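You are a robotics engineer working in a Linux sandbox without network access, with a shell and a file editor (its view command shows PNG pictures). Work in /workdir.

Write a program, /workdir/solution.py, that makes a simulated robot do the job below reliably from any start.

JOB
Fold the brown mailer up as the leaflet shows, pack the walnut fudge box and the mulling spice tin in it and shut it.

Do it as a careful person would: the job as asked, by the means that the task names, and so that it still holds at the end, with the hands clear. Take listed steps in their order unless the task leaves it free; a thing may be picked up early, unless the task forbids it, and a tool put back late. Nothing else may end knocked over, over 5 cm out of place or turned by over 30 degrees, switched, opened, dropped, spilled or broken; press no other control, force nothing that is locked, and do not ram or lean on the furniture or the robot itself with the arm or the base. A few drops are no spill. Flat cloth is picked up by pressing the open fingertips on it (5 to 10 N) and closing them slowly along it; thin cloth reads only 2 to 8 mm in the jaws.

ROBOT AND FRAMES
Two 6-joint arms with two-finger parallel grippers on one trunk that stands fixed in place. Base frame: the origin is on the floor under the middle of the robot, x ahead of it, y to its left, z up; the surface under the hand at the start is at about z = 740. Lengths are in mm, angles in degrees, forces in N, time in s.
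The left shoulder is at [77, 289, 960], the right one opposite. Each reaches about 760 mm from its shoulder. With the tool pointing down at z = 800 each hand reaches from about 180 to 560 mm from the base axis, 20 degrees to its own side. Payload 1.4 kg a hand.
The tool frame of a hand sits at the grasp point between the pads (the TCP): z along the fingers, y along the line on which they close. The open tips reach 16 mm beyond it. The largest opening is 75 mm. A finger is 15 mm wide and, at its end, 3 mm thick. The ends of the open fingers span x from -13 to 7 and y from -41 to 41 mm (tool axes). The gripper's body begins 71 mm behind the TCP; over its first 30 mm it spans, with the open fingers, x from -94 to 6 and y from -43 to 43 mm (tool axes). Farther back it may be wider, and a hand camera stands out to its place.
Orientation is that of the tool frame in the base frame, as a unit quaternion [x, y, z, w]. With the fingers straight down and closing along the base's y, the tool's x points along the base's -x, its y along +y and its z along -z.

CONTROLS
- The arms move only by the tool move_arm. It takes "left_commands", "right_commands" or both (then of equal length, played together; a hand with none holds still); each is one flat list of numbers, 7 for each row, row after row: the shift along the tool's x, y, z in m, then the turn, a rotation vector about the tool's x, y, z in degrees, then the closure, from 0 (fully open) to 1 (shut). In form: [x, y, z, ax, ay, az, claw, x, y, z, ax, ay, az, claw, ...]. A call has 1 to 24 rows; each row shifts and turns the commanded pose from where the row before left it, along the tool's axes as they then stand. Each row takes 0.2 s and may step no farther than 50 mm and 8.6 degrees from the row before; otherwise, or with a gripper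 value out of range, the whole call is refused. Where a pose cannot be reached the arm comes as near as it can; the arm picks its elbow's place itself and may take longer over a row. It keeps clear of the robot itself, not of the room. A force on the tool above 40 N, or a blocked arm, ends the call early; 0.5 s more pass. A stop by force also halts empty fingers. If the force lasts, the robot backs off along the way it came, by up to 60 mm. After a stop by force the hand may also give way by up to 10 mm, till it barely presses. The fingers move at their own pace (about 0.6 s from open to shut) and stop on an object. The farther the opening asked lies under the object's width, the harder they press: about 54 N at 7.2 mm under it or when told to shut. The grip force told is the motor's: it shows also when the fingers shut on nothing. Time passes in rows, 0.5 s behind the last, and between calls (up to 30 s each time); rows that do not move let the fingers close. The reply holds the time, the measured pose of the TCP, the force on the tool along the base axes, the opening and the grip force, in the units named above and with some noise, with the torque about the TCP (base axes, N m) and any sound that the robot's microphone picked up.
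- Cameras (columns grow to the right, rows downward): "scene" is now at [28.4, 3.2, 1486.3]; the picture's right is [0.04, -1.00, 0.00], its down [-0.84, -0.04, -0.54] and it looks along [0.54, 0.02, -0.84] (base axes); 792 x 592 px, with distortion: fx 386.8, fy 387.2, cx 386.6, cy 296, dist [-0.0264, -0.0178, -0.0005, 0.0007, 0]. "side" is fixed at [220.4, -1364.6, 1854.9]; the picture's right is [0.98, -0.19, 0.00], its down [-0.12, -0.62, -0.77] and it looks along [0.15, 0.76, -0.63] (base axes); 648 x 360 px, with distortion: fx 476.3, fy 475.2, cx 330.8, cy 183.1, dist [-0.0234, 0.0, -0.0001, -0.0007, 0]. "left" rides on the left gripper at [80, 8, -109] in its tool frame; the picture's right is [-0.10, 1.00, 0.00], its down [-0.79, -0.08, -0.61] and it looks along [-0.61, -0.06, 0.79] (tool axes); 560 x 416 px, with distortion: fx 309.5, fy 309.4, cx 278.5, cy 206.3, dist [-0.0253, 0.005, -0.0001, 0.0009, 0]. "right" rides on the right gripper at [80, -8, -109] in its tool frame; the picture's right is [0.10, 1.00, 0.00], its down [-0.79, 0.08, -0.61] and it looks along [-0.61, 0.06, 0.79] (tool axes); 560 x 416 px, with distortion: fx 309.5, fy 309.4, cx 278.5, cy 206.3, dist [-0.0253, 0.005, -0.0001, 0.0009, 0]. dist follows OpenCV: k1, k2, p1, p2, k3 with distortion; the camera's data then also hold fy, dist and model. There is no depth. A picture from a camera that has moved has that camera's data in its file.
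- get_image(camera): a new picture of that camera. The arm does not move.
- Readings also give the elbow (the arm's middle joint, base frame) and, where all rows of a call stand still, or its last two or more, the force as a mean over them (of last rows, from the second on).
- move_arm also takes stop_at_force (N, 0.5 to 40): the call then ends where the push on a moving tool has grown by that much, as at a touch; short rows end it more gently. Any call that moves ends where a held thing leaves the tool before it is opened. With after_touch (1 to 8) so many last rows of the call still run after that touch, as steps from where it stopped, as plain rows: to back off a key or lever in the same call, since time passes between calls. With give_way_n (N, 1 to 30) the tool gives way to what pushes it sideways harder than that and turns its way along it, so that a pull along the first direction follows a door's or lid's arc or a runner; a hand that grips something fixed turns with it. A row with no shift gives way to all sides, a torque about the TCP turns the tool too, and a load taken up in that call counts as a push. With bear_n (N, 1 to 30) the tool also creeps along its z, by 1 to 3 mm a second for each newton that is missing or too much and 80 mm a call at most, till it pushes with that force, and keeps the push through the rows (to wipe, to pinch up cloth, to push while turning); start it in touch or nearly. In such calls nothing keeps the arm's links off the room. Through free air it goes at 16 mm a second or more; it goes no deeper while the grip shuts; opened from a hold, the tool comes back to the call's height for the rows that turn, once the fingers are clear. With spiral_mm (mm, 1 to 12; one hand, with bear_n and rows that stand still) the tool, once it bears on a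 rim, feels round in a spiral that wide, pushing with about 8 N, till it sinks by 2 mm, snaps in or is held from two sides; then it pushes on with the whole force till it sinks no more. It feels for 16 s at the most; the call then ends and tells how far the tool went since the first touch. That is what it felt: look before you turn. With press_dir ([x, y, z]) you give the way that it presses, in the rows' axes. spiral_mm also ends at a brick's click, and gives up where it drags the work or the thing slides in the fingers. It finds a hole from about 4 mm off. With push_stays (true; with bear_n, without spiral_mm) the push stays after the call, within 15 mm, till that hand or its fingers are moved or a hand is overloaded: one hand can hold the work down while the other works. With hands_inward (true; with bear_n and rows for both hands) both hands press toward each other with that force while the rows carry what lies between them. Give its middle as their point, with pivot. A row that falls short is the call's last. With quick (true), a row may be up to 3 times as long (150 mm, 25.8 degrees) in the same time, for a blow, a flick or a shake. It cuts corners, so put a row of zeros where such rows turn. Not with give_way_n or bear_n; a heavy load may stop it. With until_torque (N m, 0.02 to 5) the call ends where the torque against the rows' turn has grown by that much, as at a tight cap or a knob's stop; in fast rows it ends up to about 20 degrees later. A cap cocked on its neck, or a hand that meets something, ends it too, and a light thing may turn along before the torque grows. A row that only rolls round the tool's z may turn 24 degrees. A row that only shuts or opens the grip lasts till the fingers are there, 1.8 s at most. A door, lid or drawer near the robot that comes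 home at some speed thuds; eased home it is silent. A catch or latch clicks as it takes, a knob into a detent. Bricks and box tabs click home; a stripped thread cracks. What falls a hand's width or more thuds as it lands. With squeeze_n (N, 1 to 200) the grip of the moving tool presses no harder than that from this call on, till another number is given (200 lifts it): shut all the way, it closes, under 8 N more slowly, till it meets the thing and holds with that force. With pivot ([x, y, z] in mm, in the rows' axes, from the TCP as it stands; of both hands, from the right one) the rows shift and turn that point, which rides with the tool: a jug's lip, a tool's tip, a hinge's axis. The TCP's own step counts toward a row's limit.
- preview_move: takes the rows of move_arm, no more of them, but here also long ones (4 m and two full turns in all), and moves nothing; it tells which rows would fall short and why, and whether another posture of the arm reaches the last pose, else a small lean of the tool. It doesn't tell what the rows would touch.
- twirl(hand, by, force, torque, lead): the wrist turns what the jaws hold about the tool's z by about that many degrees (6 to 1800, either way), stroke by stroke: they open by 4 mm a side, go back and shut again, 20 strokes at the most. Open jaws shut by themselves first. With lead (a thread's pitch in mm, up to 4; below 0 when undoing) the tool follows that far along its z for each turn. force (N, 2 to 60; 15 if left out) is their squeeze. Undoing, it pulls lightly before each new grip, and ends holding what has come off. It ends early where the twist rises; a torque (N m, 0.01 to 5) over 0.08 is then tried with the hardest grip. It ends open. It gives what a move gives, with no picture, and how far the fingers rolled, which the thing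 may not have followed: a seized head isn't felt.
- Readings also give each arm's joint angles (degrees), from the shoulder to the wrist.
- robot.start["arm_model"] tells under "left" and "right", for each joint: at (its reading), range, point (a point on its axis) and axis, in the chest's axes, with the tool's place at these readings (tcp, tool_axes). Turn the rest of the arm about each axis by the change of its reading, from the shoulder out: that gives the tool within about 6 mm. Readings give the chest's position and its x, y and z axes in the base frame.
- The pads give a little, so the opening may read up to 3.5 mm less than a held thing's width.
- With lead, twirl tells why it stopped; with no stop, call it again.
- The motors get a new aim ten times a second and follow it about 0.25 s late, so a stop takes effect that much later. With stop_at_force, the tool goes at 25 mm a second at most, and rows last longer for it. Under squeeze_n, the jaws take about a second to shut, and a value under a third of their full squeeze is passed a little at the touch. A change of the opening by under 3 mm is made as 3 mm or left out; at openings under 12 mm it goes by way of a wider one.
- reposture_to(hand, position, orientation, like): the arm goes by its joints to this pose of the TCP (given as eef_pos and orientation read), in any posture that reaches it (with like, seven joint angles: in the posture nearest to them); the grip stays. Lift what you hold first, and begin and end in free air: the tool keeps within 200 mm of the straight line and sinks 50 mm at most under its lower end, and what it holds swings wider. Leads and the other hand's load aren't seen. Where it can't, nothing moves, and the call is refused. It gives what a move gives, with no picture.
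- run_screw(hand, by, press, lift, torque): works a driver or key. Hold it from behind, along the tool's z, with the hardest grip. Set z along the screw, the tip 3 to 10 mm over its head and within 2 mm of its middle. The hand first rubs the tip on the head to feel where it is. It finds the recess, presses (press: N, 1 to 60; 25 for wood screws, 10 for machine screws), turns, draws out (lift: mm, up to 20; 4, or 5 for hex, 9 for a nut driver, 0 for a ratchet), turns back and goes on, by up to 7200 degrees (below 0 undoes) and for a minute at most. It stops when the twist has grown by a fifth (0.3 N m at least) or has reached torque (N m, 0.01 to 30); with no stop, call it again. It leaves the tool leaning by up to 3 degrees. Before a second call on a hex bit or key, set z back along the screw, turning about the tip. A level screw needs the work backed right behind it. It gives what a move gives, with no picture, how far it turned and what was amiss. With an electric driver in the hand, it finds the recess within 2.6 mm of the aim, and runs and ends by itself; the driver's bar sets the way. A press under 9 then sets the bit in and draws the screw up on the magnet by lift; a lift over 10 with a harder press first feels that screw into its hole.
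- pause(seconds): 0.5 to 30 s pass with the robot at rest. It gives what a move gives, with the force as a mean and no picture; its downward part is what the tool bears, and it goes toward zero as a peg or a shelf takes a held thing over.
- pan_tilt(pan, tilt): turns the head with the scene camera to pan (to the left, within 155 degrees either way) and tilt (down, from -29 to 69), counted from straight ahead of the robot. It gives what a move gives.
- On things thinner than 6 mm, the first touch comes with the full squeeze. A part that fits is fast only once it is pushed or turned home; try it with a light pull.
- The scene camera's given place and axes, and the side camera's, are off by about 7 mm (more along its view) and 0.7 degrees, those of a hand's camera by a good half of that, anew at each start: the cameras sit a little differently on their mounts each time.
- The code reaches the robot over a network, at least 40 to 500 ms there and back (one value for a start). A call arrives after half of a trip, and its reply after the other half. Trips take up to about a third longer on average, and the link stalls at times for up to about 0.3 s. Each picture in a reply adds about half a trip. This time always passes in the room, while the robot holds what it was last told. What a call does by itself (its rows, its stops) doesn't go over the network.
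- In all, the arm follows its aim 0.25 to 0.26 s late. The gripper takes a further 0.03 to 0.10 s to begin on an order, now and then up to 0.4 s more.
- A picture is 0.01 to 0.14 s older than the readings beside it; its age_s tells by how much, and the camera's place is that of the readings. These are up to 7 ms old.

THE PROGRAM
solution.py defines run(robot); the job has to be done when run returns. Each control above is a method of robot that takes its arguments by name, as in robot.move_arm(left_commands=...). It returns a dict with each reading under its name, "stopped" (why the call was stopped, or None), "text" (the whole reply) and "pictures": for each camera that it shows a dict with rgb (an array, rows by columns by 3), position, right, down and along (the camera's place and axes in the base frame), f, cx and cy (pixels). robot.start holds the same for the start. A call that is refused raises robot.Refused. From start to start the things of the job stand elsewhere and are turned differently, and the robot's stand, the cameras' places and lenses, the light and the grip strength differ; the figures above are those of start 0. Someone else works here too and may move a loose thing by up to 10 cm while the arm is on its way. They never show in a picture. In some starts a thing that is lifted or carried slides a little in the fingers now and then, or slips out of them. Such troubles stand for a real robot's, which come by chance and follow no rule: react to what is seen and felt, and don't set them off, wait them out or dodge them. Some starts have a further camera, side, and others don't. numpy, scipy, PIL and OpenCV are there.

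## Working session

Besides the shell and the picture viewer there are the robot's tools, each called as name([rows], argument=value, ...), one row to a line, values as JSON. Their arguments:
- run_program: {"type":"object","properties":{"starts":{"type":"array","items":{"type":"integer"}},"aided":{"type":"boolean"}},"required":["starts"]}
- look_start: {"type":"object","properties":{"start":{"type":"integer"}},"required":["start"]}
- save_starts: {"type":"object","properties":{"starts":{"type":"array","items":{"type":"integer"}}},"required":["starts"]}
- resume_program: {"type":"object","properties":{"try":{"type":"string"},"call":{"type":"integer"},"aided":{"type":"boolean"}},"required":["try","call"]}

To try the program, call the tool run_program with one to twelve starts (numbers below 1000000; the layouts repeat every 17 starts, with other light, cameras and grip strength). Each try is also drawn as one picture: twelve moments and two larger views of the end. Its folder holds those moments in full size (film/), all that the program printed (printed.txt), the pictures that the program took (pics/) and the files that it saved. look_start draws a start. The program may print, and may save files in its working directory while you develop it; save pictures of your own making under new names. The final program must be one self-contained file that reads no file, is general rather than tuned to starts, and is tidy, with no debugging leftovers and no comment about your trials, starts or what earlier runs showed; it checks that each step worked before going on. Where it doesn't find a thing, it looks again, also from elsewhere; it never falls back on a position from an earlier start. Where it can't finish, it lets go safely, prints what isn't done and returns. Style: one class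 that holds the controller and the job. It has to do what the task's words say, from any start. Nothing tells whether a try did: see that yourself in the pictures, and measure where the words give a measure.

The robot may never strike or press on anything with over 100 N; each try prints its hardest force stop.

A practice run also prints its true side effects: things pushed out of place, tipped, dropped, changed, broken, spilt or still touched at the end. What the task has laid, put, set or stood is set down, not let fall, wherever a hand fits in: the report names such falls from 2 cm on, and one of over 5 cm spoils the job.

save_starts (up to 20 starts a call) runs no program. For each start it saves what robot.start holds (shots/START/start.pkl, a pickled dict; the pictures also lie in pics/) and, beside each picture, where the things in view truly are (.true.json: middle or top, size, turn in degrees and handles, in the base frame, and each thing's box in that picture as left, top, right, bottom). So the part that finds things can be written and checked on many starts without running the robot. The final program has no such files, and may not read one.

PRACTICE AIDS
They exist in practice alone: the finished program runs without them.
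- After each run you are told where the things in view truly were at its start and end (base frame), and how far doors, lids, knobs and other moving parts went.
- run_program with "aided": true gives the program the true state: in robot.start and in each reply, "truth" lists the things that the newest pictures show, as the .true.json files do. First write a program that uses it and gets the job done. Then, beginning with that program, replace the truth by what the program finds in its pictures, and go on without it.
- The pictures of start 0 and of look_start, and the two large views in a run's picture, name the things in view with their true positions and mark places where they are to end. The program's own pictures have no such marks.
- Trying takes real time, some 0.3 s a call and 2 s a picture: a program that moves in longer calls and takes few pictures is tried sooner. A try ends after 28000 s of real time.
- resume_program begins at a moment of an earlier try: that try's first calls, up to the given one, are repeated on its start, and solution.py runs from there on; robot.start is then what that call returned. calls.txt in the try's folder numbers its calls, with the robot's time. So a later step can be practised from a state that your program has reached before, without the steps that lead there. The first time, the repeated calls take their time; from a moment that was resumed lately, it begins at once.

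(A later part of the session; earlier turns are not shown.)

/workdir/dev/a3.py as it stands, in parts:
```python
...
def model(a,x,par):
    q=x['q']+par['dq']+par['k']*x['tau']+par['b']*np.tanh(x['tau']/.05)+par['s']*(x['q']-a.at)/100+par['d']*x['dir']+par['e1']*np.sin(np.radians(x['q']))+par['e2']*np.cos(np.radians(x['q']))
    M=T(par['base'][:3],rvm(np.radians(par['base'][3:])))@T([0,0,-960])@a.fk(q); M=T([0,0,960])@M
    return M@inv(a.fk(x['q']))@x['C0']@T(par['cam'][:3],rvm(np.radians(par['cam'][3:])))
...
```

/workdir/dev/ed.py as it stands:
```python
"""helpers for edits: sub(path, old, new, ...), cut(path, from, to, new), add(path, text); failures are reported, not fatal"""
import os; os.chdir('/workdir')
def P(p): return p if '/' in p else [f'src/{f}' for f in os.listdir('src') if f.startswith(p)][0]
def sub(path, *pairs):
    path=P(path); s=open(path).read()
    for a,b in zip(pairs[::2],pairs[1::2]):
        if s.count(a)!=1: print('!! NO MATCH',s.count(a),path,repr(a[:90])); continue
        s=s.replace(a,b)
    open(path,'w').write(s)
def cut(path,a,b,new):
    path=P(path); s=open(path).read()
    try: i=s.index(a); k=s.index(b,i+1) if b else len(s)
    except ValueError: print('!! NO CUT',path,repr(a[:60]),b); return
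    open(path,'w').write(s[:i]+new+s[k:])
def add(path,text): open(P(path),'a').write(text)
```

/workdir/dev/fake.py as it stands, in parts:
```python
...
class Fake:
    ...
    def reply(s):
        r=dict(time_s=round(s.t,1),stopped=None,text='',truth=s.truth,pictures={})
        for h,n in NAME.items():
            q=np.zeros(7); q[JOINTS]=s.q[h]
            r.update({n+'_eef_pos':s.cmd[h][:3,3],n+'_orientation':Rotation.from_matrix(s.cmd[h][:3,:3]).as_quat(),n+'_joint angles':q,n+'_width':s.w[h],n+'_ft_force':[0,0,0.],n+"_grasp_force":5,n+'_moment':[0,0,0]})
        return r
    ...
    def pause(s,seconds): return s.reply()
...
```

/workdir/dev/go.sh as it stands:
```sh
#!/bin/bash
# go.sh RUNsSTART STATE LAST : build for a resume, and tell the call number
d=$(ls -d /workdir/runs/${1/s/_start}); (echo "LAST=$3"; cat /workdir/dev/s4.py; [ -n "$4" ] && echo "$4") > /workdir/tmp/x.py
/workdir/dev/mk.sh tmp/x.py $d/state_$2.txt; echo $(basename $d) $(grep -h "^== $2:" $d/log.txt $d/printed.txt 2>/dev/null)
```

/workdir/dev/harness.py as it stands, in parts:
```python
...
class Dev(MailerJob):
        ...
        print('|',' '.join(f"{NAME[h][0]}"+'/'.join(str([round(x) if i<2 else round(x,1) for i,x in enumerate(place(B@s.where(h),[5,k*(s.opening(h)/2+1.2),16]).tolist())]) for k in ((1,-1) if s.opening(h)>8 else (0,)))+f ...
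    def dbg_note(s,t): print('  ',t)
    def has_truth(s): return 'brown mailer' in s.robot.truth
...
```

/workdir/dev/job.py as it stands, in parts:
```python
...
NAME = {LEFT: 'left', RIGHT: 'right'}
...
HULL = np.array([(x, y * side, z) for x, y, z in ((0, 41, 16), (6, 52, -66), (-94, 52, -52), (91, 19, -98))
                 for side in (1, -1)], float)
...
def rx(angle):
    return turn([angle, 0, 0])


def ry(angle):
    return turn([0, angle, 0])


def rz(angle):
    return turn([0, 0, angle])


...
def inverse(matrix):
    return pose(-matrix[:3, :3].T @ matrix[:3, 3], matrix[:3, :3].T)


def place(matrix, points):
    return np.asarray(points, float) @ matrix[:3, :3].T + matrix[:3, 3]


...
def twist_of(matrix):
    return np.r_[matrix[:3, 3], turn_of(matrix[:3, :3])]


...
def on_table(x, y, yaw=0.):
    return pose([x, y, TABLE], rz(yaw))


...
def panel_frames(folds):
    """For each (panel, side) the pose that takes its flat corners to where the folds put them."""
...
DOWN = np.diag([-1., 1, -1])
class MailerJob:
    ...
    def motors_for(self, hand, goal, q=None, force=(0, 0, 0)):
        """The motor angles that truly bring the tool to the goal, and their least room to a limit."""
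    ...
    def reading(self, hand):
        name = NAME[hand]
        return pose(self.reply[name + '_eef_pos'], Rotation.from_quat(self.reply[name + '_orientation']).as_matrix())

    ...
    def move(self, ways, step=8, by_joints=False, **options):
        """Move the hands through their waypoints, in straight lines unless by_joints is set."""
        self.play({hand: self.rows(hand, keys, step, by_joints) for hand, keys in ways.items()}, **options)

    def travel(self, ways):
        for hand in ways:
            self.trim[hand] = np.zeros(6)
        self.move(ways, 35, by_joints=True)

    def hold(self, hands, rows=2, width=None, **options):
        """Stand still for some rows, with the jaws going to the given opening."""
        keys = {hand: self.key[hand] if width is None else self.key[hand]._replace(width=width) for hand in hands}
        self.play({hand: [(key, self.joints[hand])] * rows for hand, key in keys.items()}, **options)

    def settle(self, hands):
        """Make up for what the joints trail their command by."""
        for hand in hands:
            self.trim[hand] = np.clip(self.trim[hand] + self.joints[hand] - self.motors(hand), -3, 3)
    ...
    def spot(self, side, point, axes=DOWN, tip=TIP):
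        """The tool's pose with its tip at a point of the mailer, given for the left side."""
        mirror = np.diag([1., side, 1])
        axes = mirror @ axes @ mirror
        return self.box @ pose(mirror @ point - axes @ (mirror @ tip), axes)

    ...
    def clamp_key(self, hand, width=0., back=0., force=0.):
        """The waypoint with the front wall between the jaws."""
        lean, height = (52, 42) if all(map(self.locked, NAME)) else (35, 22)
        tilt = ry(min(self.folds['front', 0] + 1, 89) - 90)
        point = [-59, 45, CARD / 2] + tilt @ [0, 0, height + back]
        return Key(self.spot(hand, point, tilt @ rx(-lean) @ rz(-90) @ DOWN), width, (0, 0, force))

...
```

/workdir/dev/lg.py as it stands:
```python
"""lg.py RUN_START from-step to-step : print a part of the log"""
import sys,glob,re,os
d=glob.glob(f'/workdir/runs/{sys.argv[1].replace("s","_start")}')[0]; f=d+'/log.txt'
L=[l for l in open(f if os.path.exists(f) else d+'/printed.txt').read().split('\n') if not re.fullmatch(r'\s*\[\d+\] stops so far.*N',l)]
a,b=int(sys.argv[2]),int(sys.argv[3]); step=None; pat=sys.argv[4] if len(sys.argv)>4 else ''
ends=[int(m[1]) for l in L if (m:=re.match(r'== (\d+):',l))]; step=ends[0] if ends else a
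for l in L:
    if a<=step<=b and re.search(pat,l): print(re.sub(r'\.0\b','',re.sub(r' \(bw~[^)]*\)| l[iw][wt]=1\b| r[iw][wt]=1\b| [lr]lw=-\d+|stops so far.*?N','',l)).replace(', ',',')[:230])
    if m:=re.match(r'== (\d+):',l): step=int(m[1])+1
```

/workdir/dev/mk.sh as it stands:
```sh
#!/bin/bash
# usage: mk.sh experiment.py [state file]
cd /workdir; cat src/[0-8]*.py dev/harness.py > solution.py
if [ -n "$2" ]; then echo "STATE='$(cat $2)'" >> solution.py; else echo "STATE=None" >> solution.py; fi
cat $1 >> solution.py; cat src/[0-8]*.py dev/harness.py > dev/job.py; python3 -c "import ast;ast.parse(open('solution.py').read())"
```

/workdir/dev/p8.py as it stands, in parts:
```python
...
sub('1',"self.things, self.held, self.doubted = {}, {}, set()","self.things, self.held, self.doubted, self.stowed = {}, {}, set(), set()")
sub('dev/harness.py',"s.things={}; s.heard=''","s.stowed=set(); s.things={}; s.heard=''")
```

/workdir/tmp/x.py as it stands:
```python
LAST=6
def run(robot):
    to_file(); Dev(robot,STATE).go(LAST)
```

```bash
cd /workdir
cat > dev/p10.py <<'E'
from ed import *
sub('1','''    def travel(self, ways):
        for hand in ways:
            self.trim[hand] = np.zeros(6)
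        self.move(ways, 35, by_joints=True)
''','''    def travel(self, ways):
        """Move the hands through free air, and name their last poses outright, since rows add up to an error."""
        for hand in ways:
            self.trim[hand] = np.zeros(6)
        self.move(ways, 35, by_joints=True)
        for hand in ways:
            aim, like = self.command[hand], self.reply[NAME[hand] + '_joint angles']
            self.dbg_drift(hand)
            with suppress(self.robot.Refused):
                self.reply = self.robot.reposture_to(hand=NAME[hand], position=aim[:3, 3].tolist(), like=list(like),
                                                     orientation=Rotation.from_matrix(aim[:3, :3]).as_quat().tolist())
            self.dbg_drift(hand, True)
''')
sub('dev/harness.py','''    def dbg_note(s,t)''','''    def dbg_drift(s,h,after=False):
        if not after: s.dbg_was=s.reading(h); return
        d=twist_of(inverse(s.dbg_was)@s.reading(h)); e=twist_of(inverse(s.command[h])@s.reading(h))
        if np.linalg.norm(d[:3])>3 or np.linalg.norm(d[3:])>1 or np.linalg.norm(e[:3])>7: print('   drift',NAME[h],d.round(1).tolist(),'left',round(np.linalg.norm(e[:3]),1))
    def dbg_note(s,t)''')
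E
cd dev; python3 p10.py; cd ..; grep -n "def " dev/fake.py dev/dry.py | head -40; sed -n '/def move_arm/,/def get_image/p' dev/fake.py | head -40
```

```text
dev/fake.py:4:def boxpts(x,y,z): return np.array([[a,b,c] for a in x for b in y for c in z],float)
dev/fake.py:5:def hand_parts(w):
dev/fake.py:17:def hand_cloud(w):
dev/fake.py:27:def polydist(P,c):
dev/fake.py:32:def clear(B,folds,M,w,lim=8):
dev/fake.py:34:    def rec(n,d):
dev/fake.py:42:def handgap(A,wa,Bm,wb):
dev/fake.py:45:def draw(B,folds,tools,az=200,el=25,size=(420,330),sc=.8,ctr=(20,0,70)):
dev/fake.py:61:def sheet(ims,cols,name='/workdir/tmp/a.png'):
dev/fake.py:68:    def __init__(s,n=9,state=None):
dev/fake.py:75:    def reply(s):
dev/fake.py:81:    def move_arm(s,left_commands=None,right_commands=None,**kw):
dev/fake.py:90:    def pause(s,seconds): return s.reply()
dev/fake.py:91:    def get_image(s,camera):
dev/dry.py:4:def side(h): return side_folds(h,90,90,90)
dev/dry.py:7:    def __init__(s,n):
dev/dry.py:9:    def pan_tilt(s,pan,tilt): return s.reply()
dev/dry.py:10:    def get_image(s,camera):
dev/dry.py:26:    def holds(s,hand): return True
dev/dry.py:27:    def spot_thing(s,p,t,near,reach): return (near,1) if np.linalg.norm((p['pose']-near)[:3,3])<260 else Dev.spot_thing(s,p,t,near,reach)
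dev/dry.py:28:    def show(s,*a): pass
dev/dry.py:29:    def dbg_off(s,*a): return ''
dev/dry.py:31:    def dbg(s,tag,*a):
dev/dry.py:34:    def mark(s,name): print('  t',round(W.t),'cpu',round(time.process_time()))
dev/dry.py:35:    def calibrate(s,hand):
dev/dry.py:38:    def set_down(s,goals):
dev/dry.py:41:    def look(s,hand=None):
dev/dry.py:44:    def attempt(s,name,action,check):
dev/dry.py:45:        def act():
    def move_arm(s,left_commands=None,right_commands=None,**kw):
        C={h:np.reshape(c,(-1,7)) for h,c in((1,left_commands),(-1,right_commands)) if c is not None}; n={len(c) for c in C.values()}; assert len(n)==1; n=n.pop(); assert n<=24
        for i in range(n):
            for h,c in C.items():
                x=c[i]
                if np.linalg.norm(x[:3])>.05 or np.linalg.norm(x[3:6])>8.6: raise Refused(f'row too long {x}')
                s.cmd[h]=s.cmd[h]@twist(np.r_[x[:3]*1000,x[3:6]]); s.q[h],e=s.k.solve(h,s.cmd[h],s.q[h]); s.w[h]=max(75*(1-x[6]),55*(47<75*(1-x[6])<49)); assert e<1
            s.t+=.2
        s.t+=.7; return s.reply()
    def pause(s,seconds): return s.reply()
    def get_image(s,camera):
```

```bash
cd /workdir; python3 - <<'E'
import sys; sys.path.insert(0,'dev')
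from ed import *
sub('dev/fake.py',"    def pause(s,seconds)","    def reposture_to(s,**kw): s.t+=1; return s.reply()\n    def pause(s,seconds)")
E
dev/go.sh 064s5 13 16 "Dev.tuck_most=122"; timeout 500 python3 dev/dry.py 4 2>&1 | tail -5 | cut -c400-; dev/go.sh 064s5 13 16 "Dev.tuck_most=122"
```

```text
064_start5 == 13: call 387 t=779.8 cpu=44
0.70  | LOG 1:1 2:1 3:1 4:1 5:1 6:1 7:1 8:1 9:1 10:1 11:1 12:1 13:1 14:1 15:1 16:1 t 666.0 | LOG  done 16 t 666.0 | sim | 666
064_start5 == 13: call 387 t=779.8 cpu=44
```

resume_program(try="064_start5", call=387, aided=true)

```text
start 5: the program ran to its end; ended at 1088 s after 143 calls; force stops 0; side effects: none; picture: runs/069_start5/film.png
truly, at the start (base frame, mm): brown mailer middle [413.0, -81.0, 741.0], turned -98.0 degrees; walnut fudge box middle [437.0, 274.0, 750.0], turned -103.0 degrees; brown mailer inside top [416.0, -82.0, 743.0], turned -98.0 degrees; mulling spice tin middle [479.0, -360.0, 749.0], turned -97.0 degrees; brown mailer right front ear middle [308.0, -189.0, 741.0], turned to -0.0 degrees (shut 90.0, open 0.0); brown mailer left front ear middle [341.0, 51.0, 741.0], turned to -0.0 degrees (shut 90.0, open 0.0); brown mailer right outer wall middle [395.0, -210.0, 741.0], turned to -0.0 degrees (shut 90.0, open 0.0); brown mailer right wall top middle [390.0, -245.0, 741.0], turned to 0.0 degrees (shut 90.0, open 0.0); brown mailer right inner wall middle [386.0, -279.0, 741.0], turned to 0.0 degrees (shut 90.0, open 0.0); brown mailer front wall middle [323.0, -69.0, 741.0], turned to 0.0 degrees (shut 90.0, open 0.0); brown mailer right back ear middle [485.0, -213.0, 741.0], turned to 0.0 degrees (shut 90.0, open 0.0); brown mailer left outer wall middle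 [430.0, 48.0, 741.0], turned to -0.0 degrees (shut 90.0, open 0.0); brown mailer left wall top middle [435.0, 82.0, 741.0], turned to 0.0 degrees (shut 90.0, open 0.0); brown mailer left inner wall middle [439.0, 116.0, 741.0], turned to 0.0 degrees (shut 90.0, open 0.0); brown mailer back wall middle [502.0, -93.0, 741.0], turned to -0.0 degrees (shut 90.0, open 0.0); brown mailer right lid wing middle [576.0, -215.0, 741.0], turned to 0.0 degrees (shut 90.0, open 0.0)
truly, at the end (base frame, mm): brown mailer middle [270.0, 19.0, 741.0], turned -83.0 degrees; walnut fudge box middle [290.0, 19.0, 753.0], turned 99.0 degrees; brown mailer inside top [274.0, 19.0, 743.0], turned -83.0 degrees; mulling spice tin middle [283.0, 15.0, 772.0], turned -82.0 degrees; brown mailer left lid wing middle [289.0, 115.0, 860.0], turned to 76.0 degrees (shut 90.0, open 0.0); brown mailer left wall top middle [258.0, 113.0, 804.0], turned to 92.7 degrees (shut 90.0, open 0.0); brown mailer left outer wall middle [258.0, 117.0, 773.0], turned to 89.6 degrees (shut 90.0, open 0.0); brown mailer left back ear middle [291.0, 117.0, 772.0], turned to 89.5 degrees (shut 90.0, open 0.0); brown mailer left inner wall middle [259.0, 109.0, 773.0], turned to 86.7 degrees (shut 90.0, open 0.0); brown mailer left front ear middle [225.0, 109.0, 772.0], turned to 89.5 degrees (shut 90.0, open 0.0); brown mailer right lid wing middle [311.0, -62.0, 860.0], turned to 93.3 degrees (shut 90.0, open 0.0); brown mailer right wall top middle [282.0, -76.0, 804.0], turned to 93.5 degrees (shut 90.0, open 0.0); brown mailer right outer wall middle [282.0, -79.0, 773.0], turned to 89.6 degrees (shut 90.0, open 0.0); brown mailer right front ear middle [249.0, -80.0, 772.0], turned to 89.5 degrees (shut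 90.0, open 0.0); brown mailer tuck flap middle [295.0, 22.0, 935.0], turned to 47.0 degrees (shut 90.0, open 0.0); brown mailer right inner wall middle [281.0, -72.0, 773.0], turned to 85.8 degrees (shut 90.0, open 0.0)
truly, parts that move: brown mailer right front ear turns from 90 (shut) to 0 (open) degrees: -0 at the start, -12.8 to 156.4 on the way, 89.5 at the end; brown mailer left front ear turns from 90 (shut) to 0 (open) degrees: -0 at the start, -13.1 to 158.2 on the way, 89.5 at the end; brown mailer right outer wall turns from 90 (shut) to 0 (open) degrees: -0 at the start, -0.5 to 90.5 on the way, 89.6 at the end; brown mailer right wall top turns from 90 (shut) to 0 (open) degrees: 0 at the start, 0 to 94.6 on the way, 93.5 at the end; brown mailer right inner wall turns from 90 (shut) to 0 (open) degrees: 0 at the start, 0 to 106.2 on the way, 85.8 at the end; brown mailer front wall turns from 90 (shut) to 0 (open) degrees: 0 at the start, 0 to 142.4 on the way, 89.7 at the end; brown mailer right back ear turns from 90 (shut) to 0 (open) degrees: 0 at the start, -3 to 148.3 on the way, 89.5 at the end; brown mailer left outer wall turns from 90 (shut) to 0 (open) degrees: -0 at the start, -0 to 90 on the way, 89.6 at the end
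LOG 5:2 12:2 14:2 15:2 done 15 t 1088.0
```

```bash
cd /workdir; python3 dev/lg.py 069s5 14 16 | cut -c1-170 | head -70
```

```text
## fold the left wing
   steady w=2.7 share 0.69 shift [ 1.8 -1.   0.1] off[ 2.2 -1.5  0. ]
401 bent box[396,-4,-1,0] bw=90 fw=89 lwt=91 lid=3 rbe=90 rfe=90 riw=86 row=90 rwt=93 tf=54 | l[24,43,202.7] F[0,2,2] w6 g7
402 pushed liw=88 lid=23 tf=41 | l[27,45,167.2]/[17,44,141.1] F[0,1,7] w26 g2
402  l tip [ 17.9  41.8 155.8] err [ 3.7 -0.3  8.2] rot [-0.8 -1.9  0.6] F [-0.2  0.6  6.9] w 25.8 g 2
404 dwelt low=90 lid=30 tf=31 | l[25,46,157.3]/[13,46,131.6] F[-2,0,4] w26 g2
406 free lfe=90 lid=15 tf=25 | l[-2,101,237.9]/[-23,100,197.5] F[1,-1,-1] w43 g0
410 wing box[398,-9,-2,0] lbe=90 llw=19 lid=33 tf=21 | l[55,58,126.5] F[-3,12,7] w0 g38
411 dwelt  | l[55,58,126.5] F[-3,12,7] w0 g38
412 loose box[391,-3,2,0] llw=3 lid=17 | l[32,171,132] F[-2,-1,0] w0 g38
421 true  survey 0.95 off[ 3.  -0.7 -0.3] front=89 back=89 lid=24 tuck=35 feL=88 feR=88 beL=88 beR=88 outerL=90 outerR=90 wingL=-10
   steady w=2.7 share 0.74 shift [ 1.1 -1.   0. ] off[ 2.1 -1.7 -0.3]
433 wing box[393,-3,1,0] liw=86 llw=161 lwt=93 lid=9 tf=18 | l[29,41,112] F[1,0,-2] w0 g38
434 dwelt  | l[29,41,112] F[1,0,-2] w0 g38
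435 loose llw=94 | l[5,172,115.1] F[-1,-1,-1] w0 g37
444 true  survey 0.89 off[ 2.6 -1.2 -0. ] lid=12 tuck=50 wingL=95
== 14: call 445 t=910 cpu=11
## fold the right wing
   steady w=2.7 share 0.76 shift [ 1.3  0.8 -0.3] off[ 1.9 -0.4 -0.3]
457 wing box[395,1,1,0] lid=29 rlw=32 | r[56,-62,121.2] F[3,-11,2] w0 g0
458 dwelt lid=26 rlw=40 | r[57,-63,121.2] F[3,-11,2] w0 g0
459 loose box[386,-5,-2,0] llw=92 lid=18 rlw=20 | r[29,-171,125.4] F[-1,1,-2] w0 g0
468 true box[390,-4,-1,0] survey 0.89 off[ 3.  -0.9  0.2] lid=18 wingR=20
   steady w=2.7 share 0.80 shift [ 1.   0.6 -0.4] off[ 2.1 -0.3 -0.2]
480 wing box[393,-3,0,0] lid=7 rlw=159 | r[30,-45,115] F[-2,-1,0] w0 g0
481 dwelt  | r[30,-45,115] F[-2,-1,0] w0 g0
482 loose rlw=94 | r[4,-174,119.8] F[0,0,-1] w0 g0
491 true  survey 0.96 off[ 2.4 -0.9  0.6] lid=12 wingR=95
== 15: call 492 t=1010 cpu=21
## shut the lid
497 top lid=13 | r[-7,-93,66.3]/[-7,-103,58.7] F[1,-2,19] w10 g5
501 22/80 lid=21 tf=86 | l[49,-30,169.4]/[-28,-31,162] F[1,-2,3] w75 g1 r[-8,-94,66]/[-8,-104,58.4] F[0,-1,18] w10 g6
502 42/103 lid=32 tf=114 | l[42,-29,143]/[-32,-31,120.3] F[1,-1,3] w75 g0 r[-8,-94,65.5]/[-8,-104,58] F[-4,-2,18] w10 g5
504 48/114 lid=26 tf=49 | l[24,-31,129.3]/[-24,-32,110.2] F[5,-1,1] w50 g4 r[-8,-94,65.4]/[-9,-104,57.9] F[-4,-2,19] w10 g4
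  [505] stopped in row 2 (left hand): the held thing left the tool
  [506] stopped in row 4 (left hand): the held thing left the tool
507 68/112 box[389,-3,1,0] lid=29 tf=65 | l[24,-34,115.2]/[-21,-33,89.6] F[-2,8,18] w50 g14 r[-7,-93,65]/[-7,-104,57.3] F[-4,-2,21] w11 g5
508 77/102 lid=24 tf=67 | l[27,-34,112.2]/[-19,-32,89.7] F[0,6,22] w49 g51 r[-7,-92,65.4]/[-8,-103,57.7] F[0,0,20] w11 g6
509 83 tf=69 | l[31,-35,105.3]/[-29,-32,87.6] F[7,-2,23] w60 g48 r[-7,-92,65.4]/[-8,-103,57.7] F[0,-1,20] w11 g6
510 shut  | l[29,-36,101.1]/[-29,-33,81.6] F[2,5,36] w60 g47 r[-7,-92,65.3]/[-8,-103,57.6] F[0,0,20] w11 g6
514 off box[378,-6,-2,0] lid=20 | l[31,-35,108.2]/[-26,-33,91.9] F[7,1,20] w57 g54
  [516] stopped in row 1 (left hand): the held thing left the tool
520 true box[270,19,7,0] llw=76 tf=47 survey 0.60 off[-12.8  -1.2   0.4]
525 true  survey 0.23 off[ -13.2 -108.   -37.3] lid=30
525 true  survey 0.44 off[-100.4 -304.2   -7.4] lid=90 tuck=90
530 true  survey 0.36 off[52.4 69.5  0.3] lid=40 tuck=50
530 true  survey 0.36 off[52.4 69.5  0.3]
STUCK the mailer is not in sight
LOG 1:1 2:1 3:1 4:1 5:2 6:1 7:1 8:1 9:1 10:1 11:1 12:2 13:1 14:2 15:2 t 1088
```

```bash
cd /workdir
cat > dev/w2.py <<'E'
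import sys; sys.path.insert(0,'dev')
from job import *; from fake import *
k=Fake(4).k; print(k.model[1]['range'].T, k.model[-1]['range'].T)
for X,Y in (400,0),(360,0),(400,-60),(400,60):
  k.box=on_table(X,Y); print('box',X,Y)
  for flip in -90,90:
    for lean in 40,55,70,80,90,100:
        out=[]; q=None
        for T in 0,30,60,80,100,115,130:
            fr=panel_frames({('back',0):90,('tuck',0):T})['tuck',0]
            g=k.spot(1,place(fr,[272,50,1.5]),ry(-T)@rx(-lean)@rz(flip)@DOWN)
            q1,room=k.motors_for(1,g,q)
            if room<0: q1,room=k.motors_for(1,g,None)
            if room>-50: q=q1
            out.append(f'{room:4.0f}')
        if X==400 and Y==0 or min(map(float,out[-3:-1]))>0: print(flip,lean,*out,q)
E
python3 dev/w2.py
```

```text
[[-148.  -88.    2.  -88.    2. -118.]
 [ 173.  118.  175.   88.  178.  118.]] [[-148.  -88.    2.  -88.    2. -118.]
 [ 173.  118.  175.   88.  178.  118.]]
box 400 0
-90 40   28   55   29    7  -99  -99  -99 [ 40.1  22.  156.2 -80.7  89.6 -83.2]
-90 55   36   47   27    3  -99  -99  -99 [ 29.2  24.3 156.5 -84.6  63.9 -84.3]
-90 70   22   29   29    3  -99  -99  -99 [ 19.7  28.5 151.8 -85.1  39.5 -84.5]
-90 80   13   18   22    3  -99  -99  -99 [ 15.1  32.2 146.3 -84.7  24.9 -83.7]
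-90 90    8    9    9    1   -5   -7  -99 [  11.7   49.8  135.4  -95.4   11.7 -114.8]
-90 100  -99  -99  -99  -99  -99  -99  -99 None
90 40   10   11   17    7  -99  -99  -99 [ 21.3  26.5 153.  -81.4  71.   94.1]
90 55   10   12   19    9  -99  -99  -99 [ 14.3  31.7 145.  -79.2  49.   93.5]
90 70    3    8   17   13   -8  -99  -99 [ 10.5  46.8 132.5 -96.1  30.5  86.6]
90 80  -99   -1   13   15    1   -9  -99 [  9.5  51.2 123.  -97.3  19.1  77.9]
90 90  -99  -99   -2    7    7    7    7 [  9.5  47.1 117.2 -74.6   9.5  50.3]
90 100  -99  -99   -7   -4   -0    2    5 [ 10.3  43.4  94.9  19.4   6.7 -17. ]
box 360 0
90 90  -99  -99   -2    6    6    7    7 [ 10.5  43.1 127.9 -81.3  10.5  50.3]
box 400 -60
90 90  -99  -99   -3   15   15   15   16 [ 17.5  48.8 113.2 -72.5  17.5  50.6]
90 100  -99  -99  -99    4    6    7   10 [ 17.9  44.  102.4 -24.5  11.8  19.2]
box 400 60
```

```bash
cd /workdir; cat > dev/w2.py <<'E'
import sys; sys.path.insert(0,'dev')
from job import *; from fake import *
k=Fake(4).k; k.folds.update({('front',0):89,('outer',1):90,('outer',-1):90})
res=[]
for X,Y,yaw in product((400,440),(0,-50),(0,15,30,45)):
  k.box=on_table(X,Y,yaw); hold=k.motors_for(-1,k.clamp_key(-1).pose)[1]; hx=place(k.clamp_key(-1).pose,HULL)[:,0].min()
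  for flip in -90,90:
    for lean in 70,80,90:
        out=[]; q=None
        for T in 0,30,60,80,100,115,128:
            fr=panel_frames({('back',0):90,('tuck',0):T})['tuck',0]
            g=k.spot(1,place(fr,[272,50,1.5]),ry(-T)@rx(-lean)@rz(flip)@DOWN)
            q1,room=k.motors_for(1,g,q)
            if T==0:
                for q0 in ([10,40,120,-20,60,0.],[10,40,120,-20,60,-80.],[10,40,120,-20,60,80.]):
                    if room<0: q1,room=k.motors_for(1,g,np.array(q0))
                qs=q1
            if room>-50: q=q1
            out.append(room)
        res.append((min(out),X,Y,yaw,flip,lean,round(hold),round(hx),np.round(out).astype(int).tolist(),qs.round().astype(int).tolist(),q.round().astype(int).tolist()))
for r in sorted(res,key=lambda r:-r[0])[:14]: print(round(r[0]),*r[1:])
E
python3 dev/w2.py
```

```text
Traceback (most recent call last):
  File "/workdir/dev/w2.py", line 20, in <module>
    res.append((min(out),X,Y,yaw,flip,lean,round(hold),round(hx),np.round(out).astype(int).tolist(),qs.round().astype(int).tolist(),q.round().astype(int).tolist()))
                                                                                                                                    ^^^^^^^
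AttributeError: 'NoneType' object has no attribute 'round'
```

```bash
cd /workdir; sed -i 's/if room>-50: q=q1/if room>-50 or q is None: q=q1/' dev/w2.py; python3 dev/w2.py
```

```text
-10 400 -50 0 -90 90 38 286 [14, 16, 10, 3, -2, -5, -10] [16, 35, 116, -61, 16, 0] [19, 55, 129, -94, 19, -128]
-10 440 -50 0 -90 90 38 326 [13, 14, 16, 9, 4, 2, -10] [15, 41, 104, -55, 15, 0] [17, 57, 119, -86, 17, -128]
-10 440 -50 15 -90 90 23 341 [25, 18, 8, 1, -5, -8, -10] [16, 31, 122, -63, 31, 0] [22, 54, 132, -96, 37, -128]
-10 400 0 0 -90 90 41 286 [8, 9, 9, 1, -5, -7, -10] [10, 33, 119, -62, 10, 0] [11, 54, 132, -96, 11, -128]
-10 440 0 0 -90 90 42 326 [7, 8, 8, 8, 2, 0, -10] [9, 39, 107, -57, 9, 0] [10, 56, 122, -88, 10, -128]
-12 440 0 0 90 80 42 326 [-12, 1, 14, 16, 7, -3, -10] [8, 43, 99, -1, 13, 130] [9, 58, 109, -98, 18, 72]
-12 440 0 15 -90 90 35 341 [22, 17, 6, -2, -8, -11, -12] [9, 29, 125, -64, 24, 0] [14, 53, 136, -100, 29, -128]
-99 400 0 0 -90 70 41 286 [22, 29, 29, 3, -99, -99, -99] [13, 25, 97, 25, 24, -55] [20, 28, 152, -85, 39, -85]
-99 400 0 0 -90 80 41 286 [13, 18, 22, 3, -99, -99, -99] [11, 25, 107, 0, 15, -41] [15, 32, 146, -85, 25, -84]
-99 400 0 0 90 70 41 286 [3, 8, 17, 13, -8, -99, -99] [9, 34, 104, 19, 22, 115] [11, 47, 133, -96, 31, 87]
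-99 400 0 0 90 80 41 286 [-99, -1, 13, 15, 1, -9, -99] [9, 36, 112, -10, 13, 130] [9, 51, 123, -97, 19, 78]
-99 400 0 0 90 90 41 286 [-99, -99, -2, 7, 7, 7, 7] [9, 52, 115, -77, 9, 130] [9, 47, 117, -75, 9, 52]
-99 400 0 15 -90 70 36 301 [32, 35, 19, -5, -99, -99, -99] [14, 12, 120, -5, 34, -32] [30, 27, 160, -93, 65, -82]
-99 400 0 15 -90 80 36 301 [26, 32, 14, -7, -99, -99, -99] [12, 15, 129, -32, 28, -19] [23, 30, 157, -95, 48, -82]
```

```bash
cd /workdir
for r in 057_start4 058_start4 059_start4 060_start4 061_start15; do echo "== $r"; cat runs/$r/printed.txt runs/$r/log.txt 2>/dev/null | grep -E "tf=|tuck" | sed -E 's/ [lr](be|fe|iw|ow|wt)=[-0-9]+//g; s/ [bf]w=[0-9]+//g; s/\.0\b//g; s/, /,/g; s/ r\[.*//' | cut -c1-150 | tail -22; done
```

```text
== 057_start4
317 bent box [400,0,741] -92 0 llw=94 lid=-5 rlw=96 tf=80
319 eased box [400,0,741] -92 0 llw=94 lid=-1 rlw=96 tf=46
320 free box [400,0,741] -92 0 llw=94 lid=-1 rlw=96 tf=46
324 25/70 box [400,0,741] -92 0 llw=94 lid=30 rlw=96 tf=62
325 48/92 box [400,0,741] -92 0 llw=94 lid=55 rlw=96 tf=74
327 55/109 box [400,0,741] -92 0 llw=94 lid=64 rlw=96 tf=96
328 down box [404,0,741] -93 0 llw=94 lid=67 rlw=96 tf=95
329 loose box [404,0,741] -93 0 llw=94 lid=66 rlw=96 tf=69
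== tucked: call 331 t=757.1 cpu=1
333 shut box [410,0,741] -96 0 llw=94 lid=54 rlw=96 tf=93
336 dwelt box [422,-2,741] -99 0 llw=94 lid=52 rlw=96 tf=86
340 end (bw~[118,118]) box [437,-2,741] -101 0 llw=94 rlw=95 tf=57
342 end (bw~[118,118]) box [437,-2,741] -101 0 llw=94 rlw=95 tf=57
== 058_start4
316 bent box [394,-1,741] -90 0 llw=94 lid=-2 rlw=96 tf=78
319 free box [394,-1,741] -90 0 llw=94 lid=1 rlw=96 tf=44
323 26/64 box [394,-1,741] -90 0 llw=94 lid=27 rlw=96 tf=59
324 47/82 box [394,-1,741] -90 0 llw=94 lid=50 rlw=96 tf=69
325 51/95 box [394,-1,741] -90 0 llw=94 lid=57 rlw=96 tf=69
327 54/116 box [407,-4,741] -96 0 llw=94 lid=68 rlw=96 tf=69
328 68/112 box [407,-4,741] -96 0 llw=94 lid=80 rlw=96 tf=68
329 73 box [407,-4,741] -96 0 llw=94 lid=75 rlw=96 tf=50
== tucked: call 331 t=756.3 cpu=1
332 shut box [407,-4,741] -96 0 llw=94 lid=86 rlw=96 tf=38
335 dwelt box [407,-4,741] -96 0 llw=94 lid=87 rlw=96 tf=38
339 end (bw~[129,129]) box [407,-4,741] -96 0 llw=94 rlw=96 tf=38
341 end (bw~[129,129]) box [407,-4,741] -96 0 llw=94 rlw=96 tf=38
== 059_start4
292 bent box [396,-2,741] -90 0 llw=-10 lid=0 rlw=-9 tf=69
293 pushed box [396,-2,741] -90 0 llw=-10 lid=1 rlw=-9 tf=78
296 free box [396,-2,741] -90 0 llw=-10 lid=2 rlw=-9 tf=51
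300 wing box [396,-1,741] -90 0 llw=158 lid=-5 rlw=-9 tf=51
301 dwelt box [396,-1,741] -90 0 llw=159 lid=-5 rlw=-9 tf=51
302 loose box [396,-1,741] -90 0 llw=93 lid=-1 rlw=-9 tf=51
307 free box [395,-1,741] -90 0 llw=93 lid=-1 rlw=-9 tf=51
315 wing box [395,0,741] -89 0 llw=93 lid=-5 rlw=161 tf=51
316 dwelt box [395,0,741] -89 0 llw=93 lid=-5 rlw=161 tf=51
317 loose box [395,0,742] -89 0 llw=93 lid=-1 rlw=94 tf=51
322 free box [395,0,741] -89 0 llw=93 lid=-1 rlw=94 tf=51
325 top box [395,0,741] -89 0 llw=93 lid=-1 rlw=94 tf=51
328 22/80 box [395,0,741] -89 0 llw=93 lid=26 rlw=94 tf=76
329 42/103 box [395,0,741] -89 0 llw=93 lid=48 rlw=94 tf=96
331 48/114 box [398,0,741] -90 0 llw=93 lid=55 rlw=94 tf=113
332 68/111 box [398,0,741] -90 0 llw=93 lid=68 rlw=94 tf=112
333 73 box [398,0,741] -90 0 llw=93 lid=68 rlw=94 tf=72
== tucked: call 335 t=767.3 cpu=2
336 shut box [398,0,741] -90 0 llw=93 lid=87 rlw=94 tf=45
339 dwelt box [398,0,741] -90 0 llw=93 lid=87 rlw=94 tf=39
343 end (bw~[129,129]) box [397,0,741] -90 0 llw=93 rlw=94 tf=50
345 end (bw~[129,129]) box [397,0,741] -90 0 llw=93 rlw=94 tf=50
== 060_start4
328 22/80 box [395,0,741] -89 0 llw=93 lid=26 rlw=94 tf=74
329 42/103 box [395,0,741] -89 0 llw=93 lid=50 rlw=94 tf=95
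331 48/114 box [403,0,741] -91 0 llw=93 lid=56 rlw=94 tf=103
332 68/112 box [403,0,741] -91 0 llw=93 lid=68 rlw=94 tf=106
333 77/102 box [403,0,741] -91 0 llw=93 lid=72 rlw=94 tf=116
334 83 box [403,0,741] -91 0 llw=93 lid=83 rlw=94 tf=96
335 shut box [403,0,741] -91 0 llw=93 lid=91 rlw=94 tf=88
338 dwelt box [403,0,741] -91 0 llw=93 lid=91 rlw=94 tf=88
339 off box [403,0,741] -91 0 llw=93 lid=91 rlw=94 tf=88
== 061_start15
426 48/114 box [408,-8,741] -98 0 llw=91 lid=65 rlw=92 tf=29
427 68/112 box [408,-8,741] -98 0 llw=91 lid=87 rlw=92 tf=29
428 77/102 box [408,-8,741] -98 0 llw=91 lid=86 rlw=92 tf=31
429 83 (bw~[132,145,145]) box [408,-8,741] -98 0 llw=91 lid=87 rlw=92 tf=31
430 shut (bw~[132,146,146]) box [408,-8,741] -98 0 llw=91 lid=88 rlw=92 tf=23
434 off (bw~[133,144,144]) box [398,-12,741] -98 0 llw=91 lid=84 rlw=92 tf=28
   survey share 0.88 off[0.3 2.9 1.4] front=89 back=89 lid=60 tuck=50 feL=88 feR=88 beL=88 beR=88 outerL=90 outerR=90 wingL=95 wingR=95 fit-back 94
437 true (bw~[132,130,129]) box [396,-12,741] -99 0 llw=91 rlw=92 tf=28
   survey share 0.58 off[0.6 1.4 1.4] front=89 back=89 lid=60 tuck=50 feL=88 feR=88 beL=88 beR=88 outerL=90 outerR=90 wingL=95 wingR=95 fit-back 93
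444 top box [396,-12,741] -99 0 llw=91 lid=55 rlw=92 tf=28
447 22/80 box [396,-11,741] -99 0 llw=91 lid=55 rlw=92 tf=28
448 42/103 box [396,-11,741] -99 0 llw=91 lid=59 rlw=92 tf=28
450 48/114 box [396,-11,741] -99 0 llw=91 lid=65 rlw=92 tf=28
451 68/112 box [396,-11,741] -99 0 llw=91 lid=87 rlw=92 tf=28
452 77/102 box [396,-11,741] -99 0 llw=91 lid=86 rlw=92 tf=31
453 83 (bw~[132,146,145]) box [396,-11,741] -99 0 llw=91 lid=87 rlw=92 tf=31
454 shut (bw~[132,146,146]) box [396,-11,741] -99 0 llw=91 lid=88 rlw=92 tf=24
458 off (bw~[133,144,144]) box [388,-15,741] -99 0 llw=91 lid=84 rlw=92 tf=28
   survey share 0.91 off[0.4 1.5 1.3] front=89 back=89 lid=60 tuck=50 feL=88 feR=88 beL=88 beR=88 outerL=90 outerR=90 wingL=95 wingR=95 fit-back 94
461 true (bw~[132,130,129]) box [386,-15,741] -100 0 llw=91 rlw=92 tf=28
   survey share 0.69 off[0.6 0.4 1.1] front=89 back=89 lid=60 tuck=50 feL=88 feR=88 beL=88 beR=88 outerL=90 outerR=90 wingL=95 wingR=95 fit-back 93
464 true (bw~[132,130,129]) box [386,-15,741] -100 0 llw=91 rlw=92 tf=28
```

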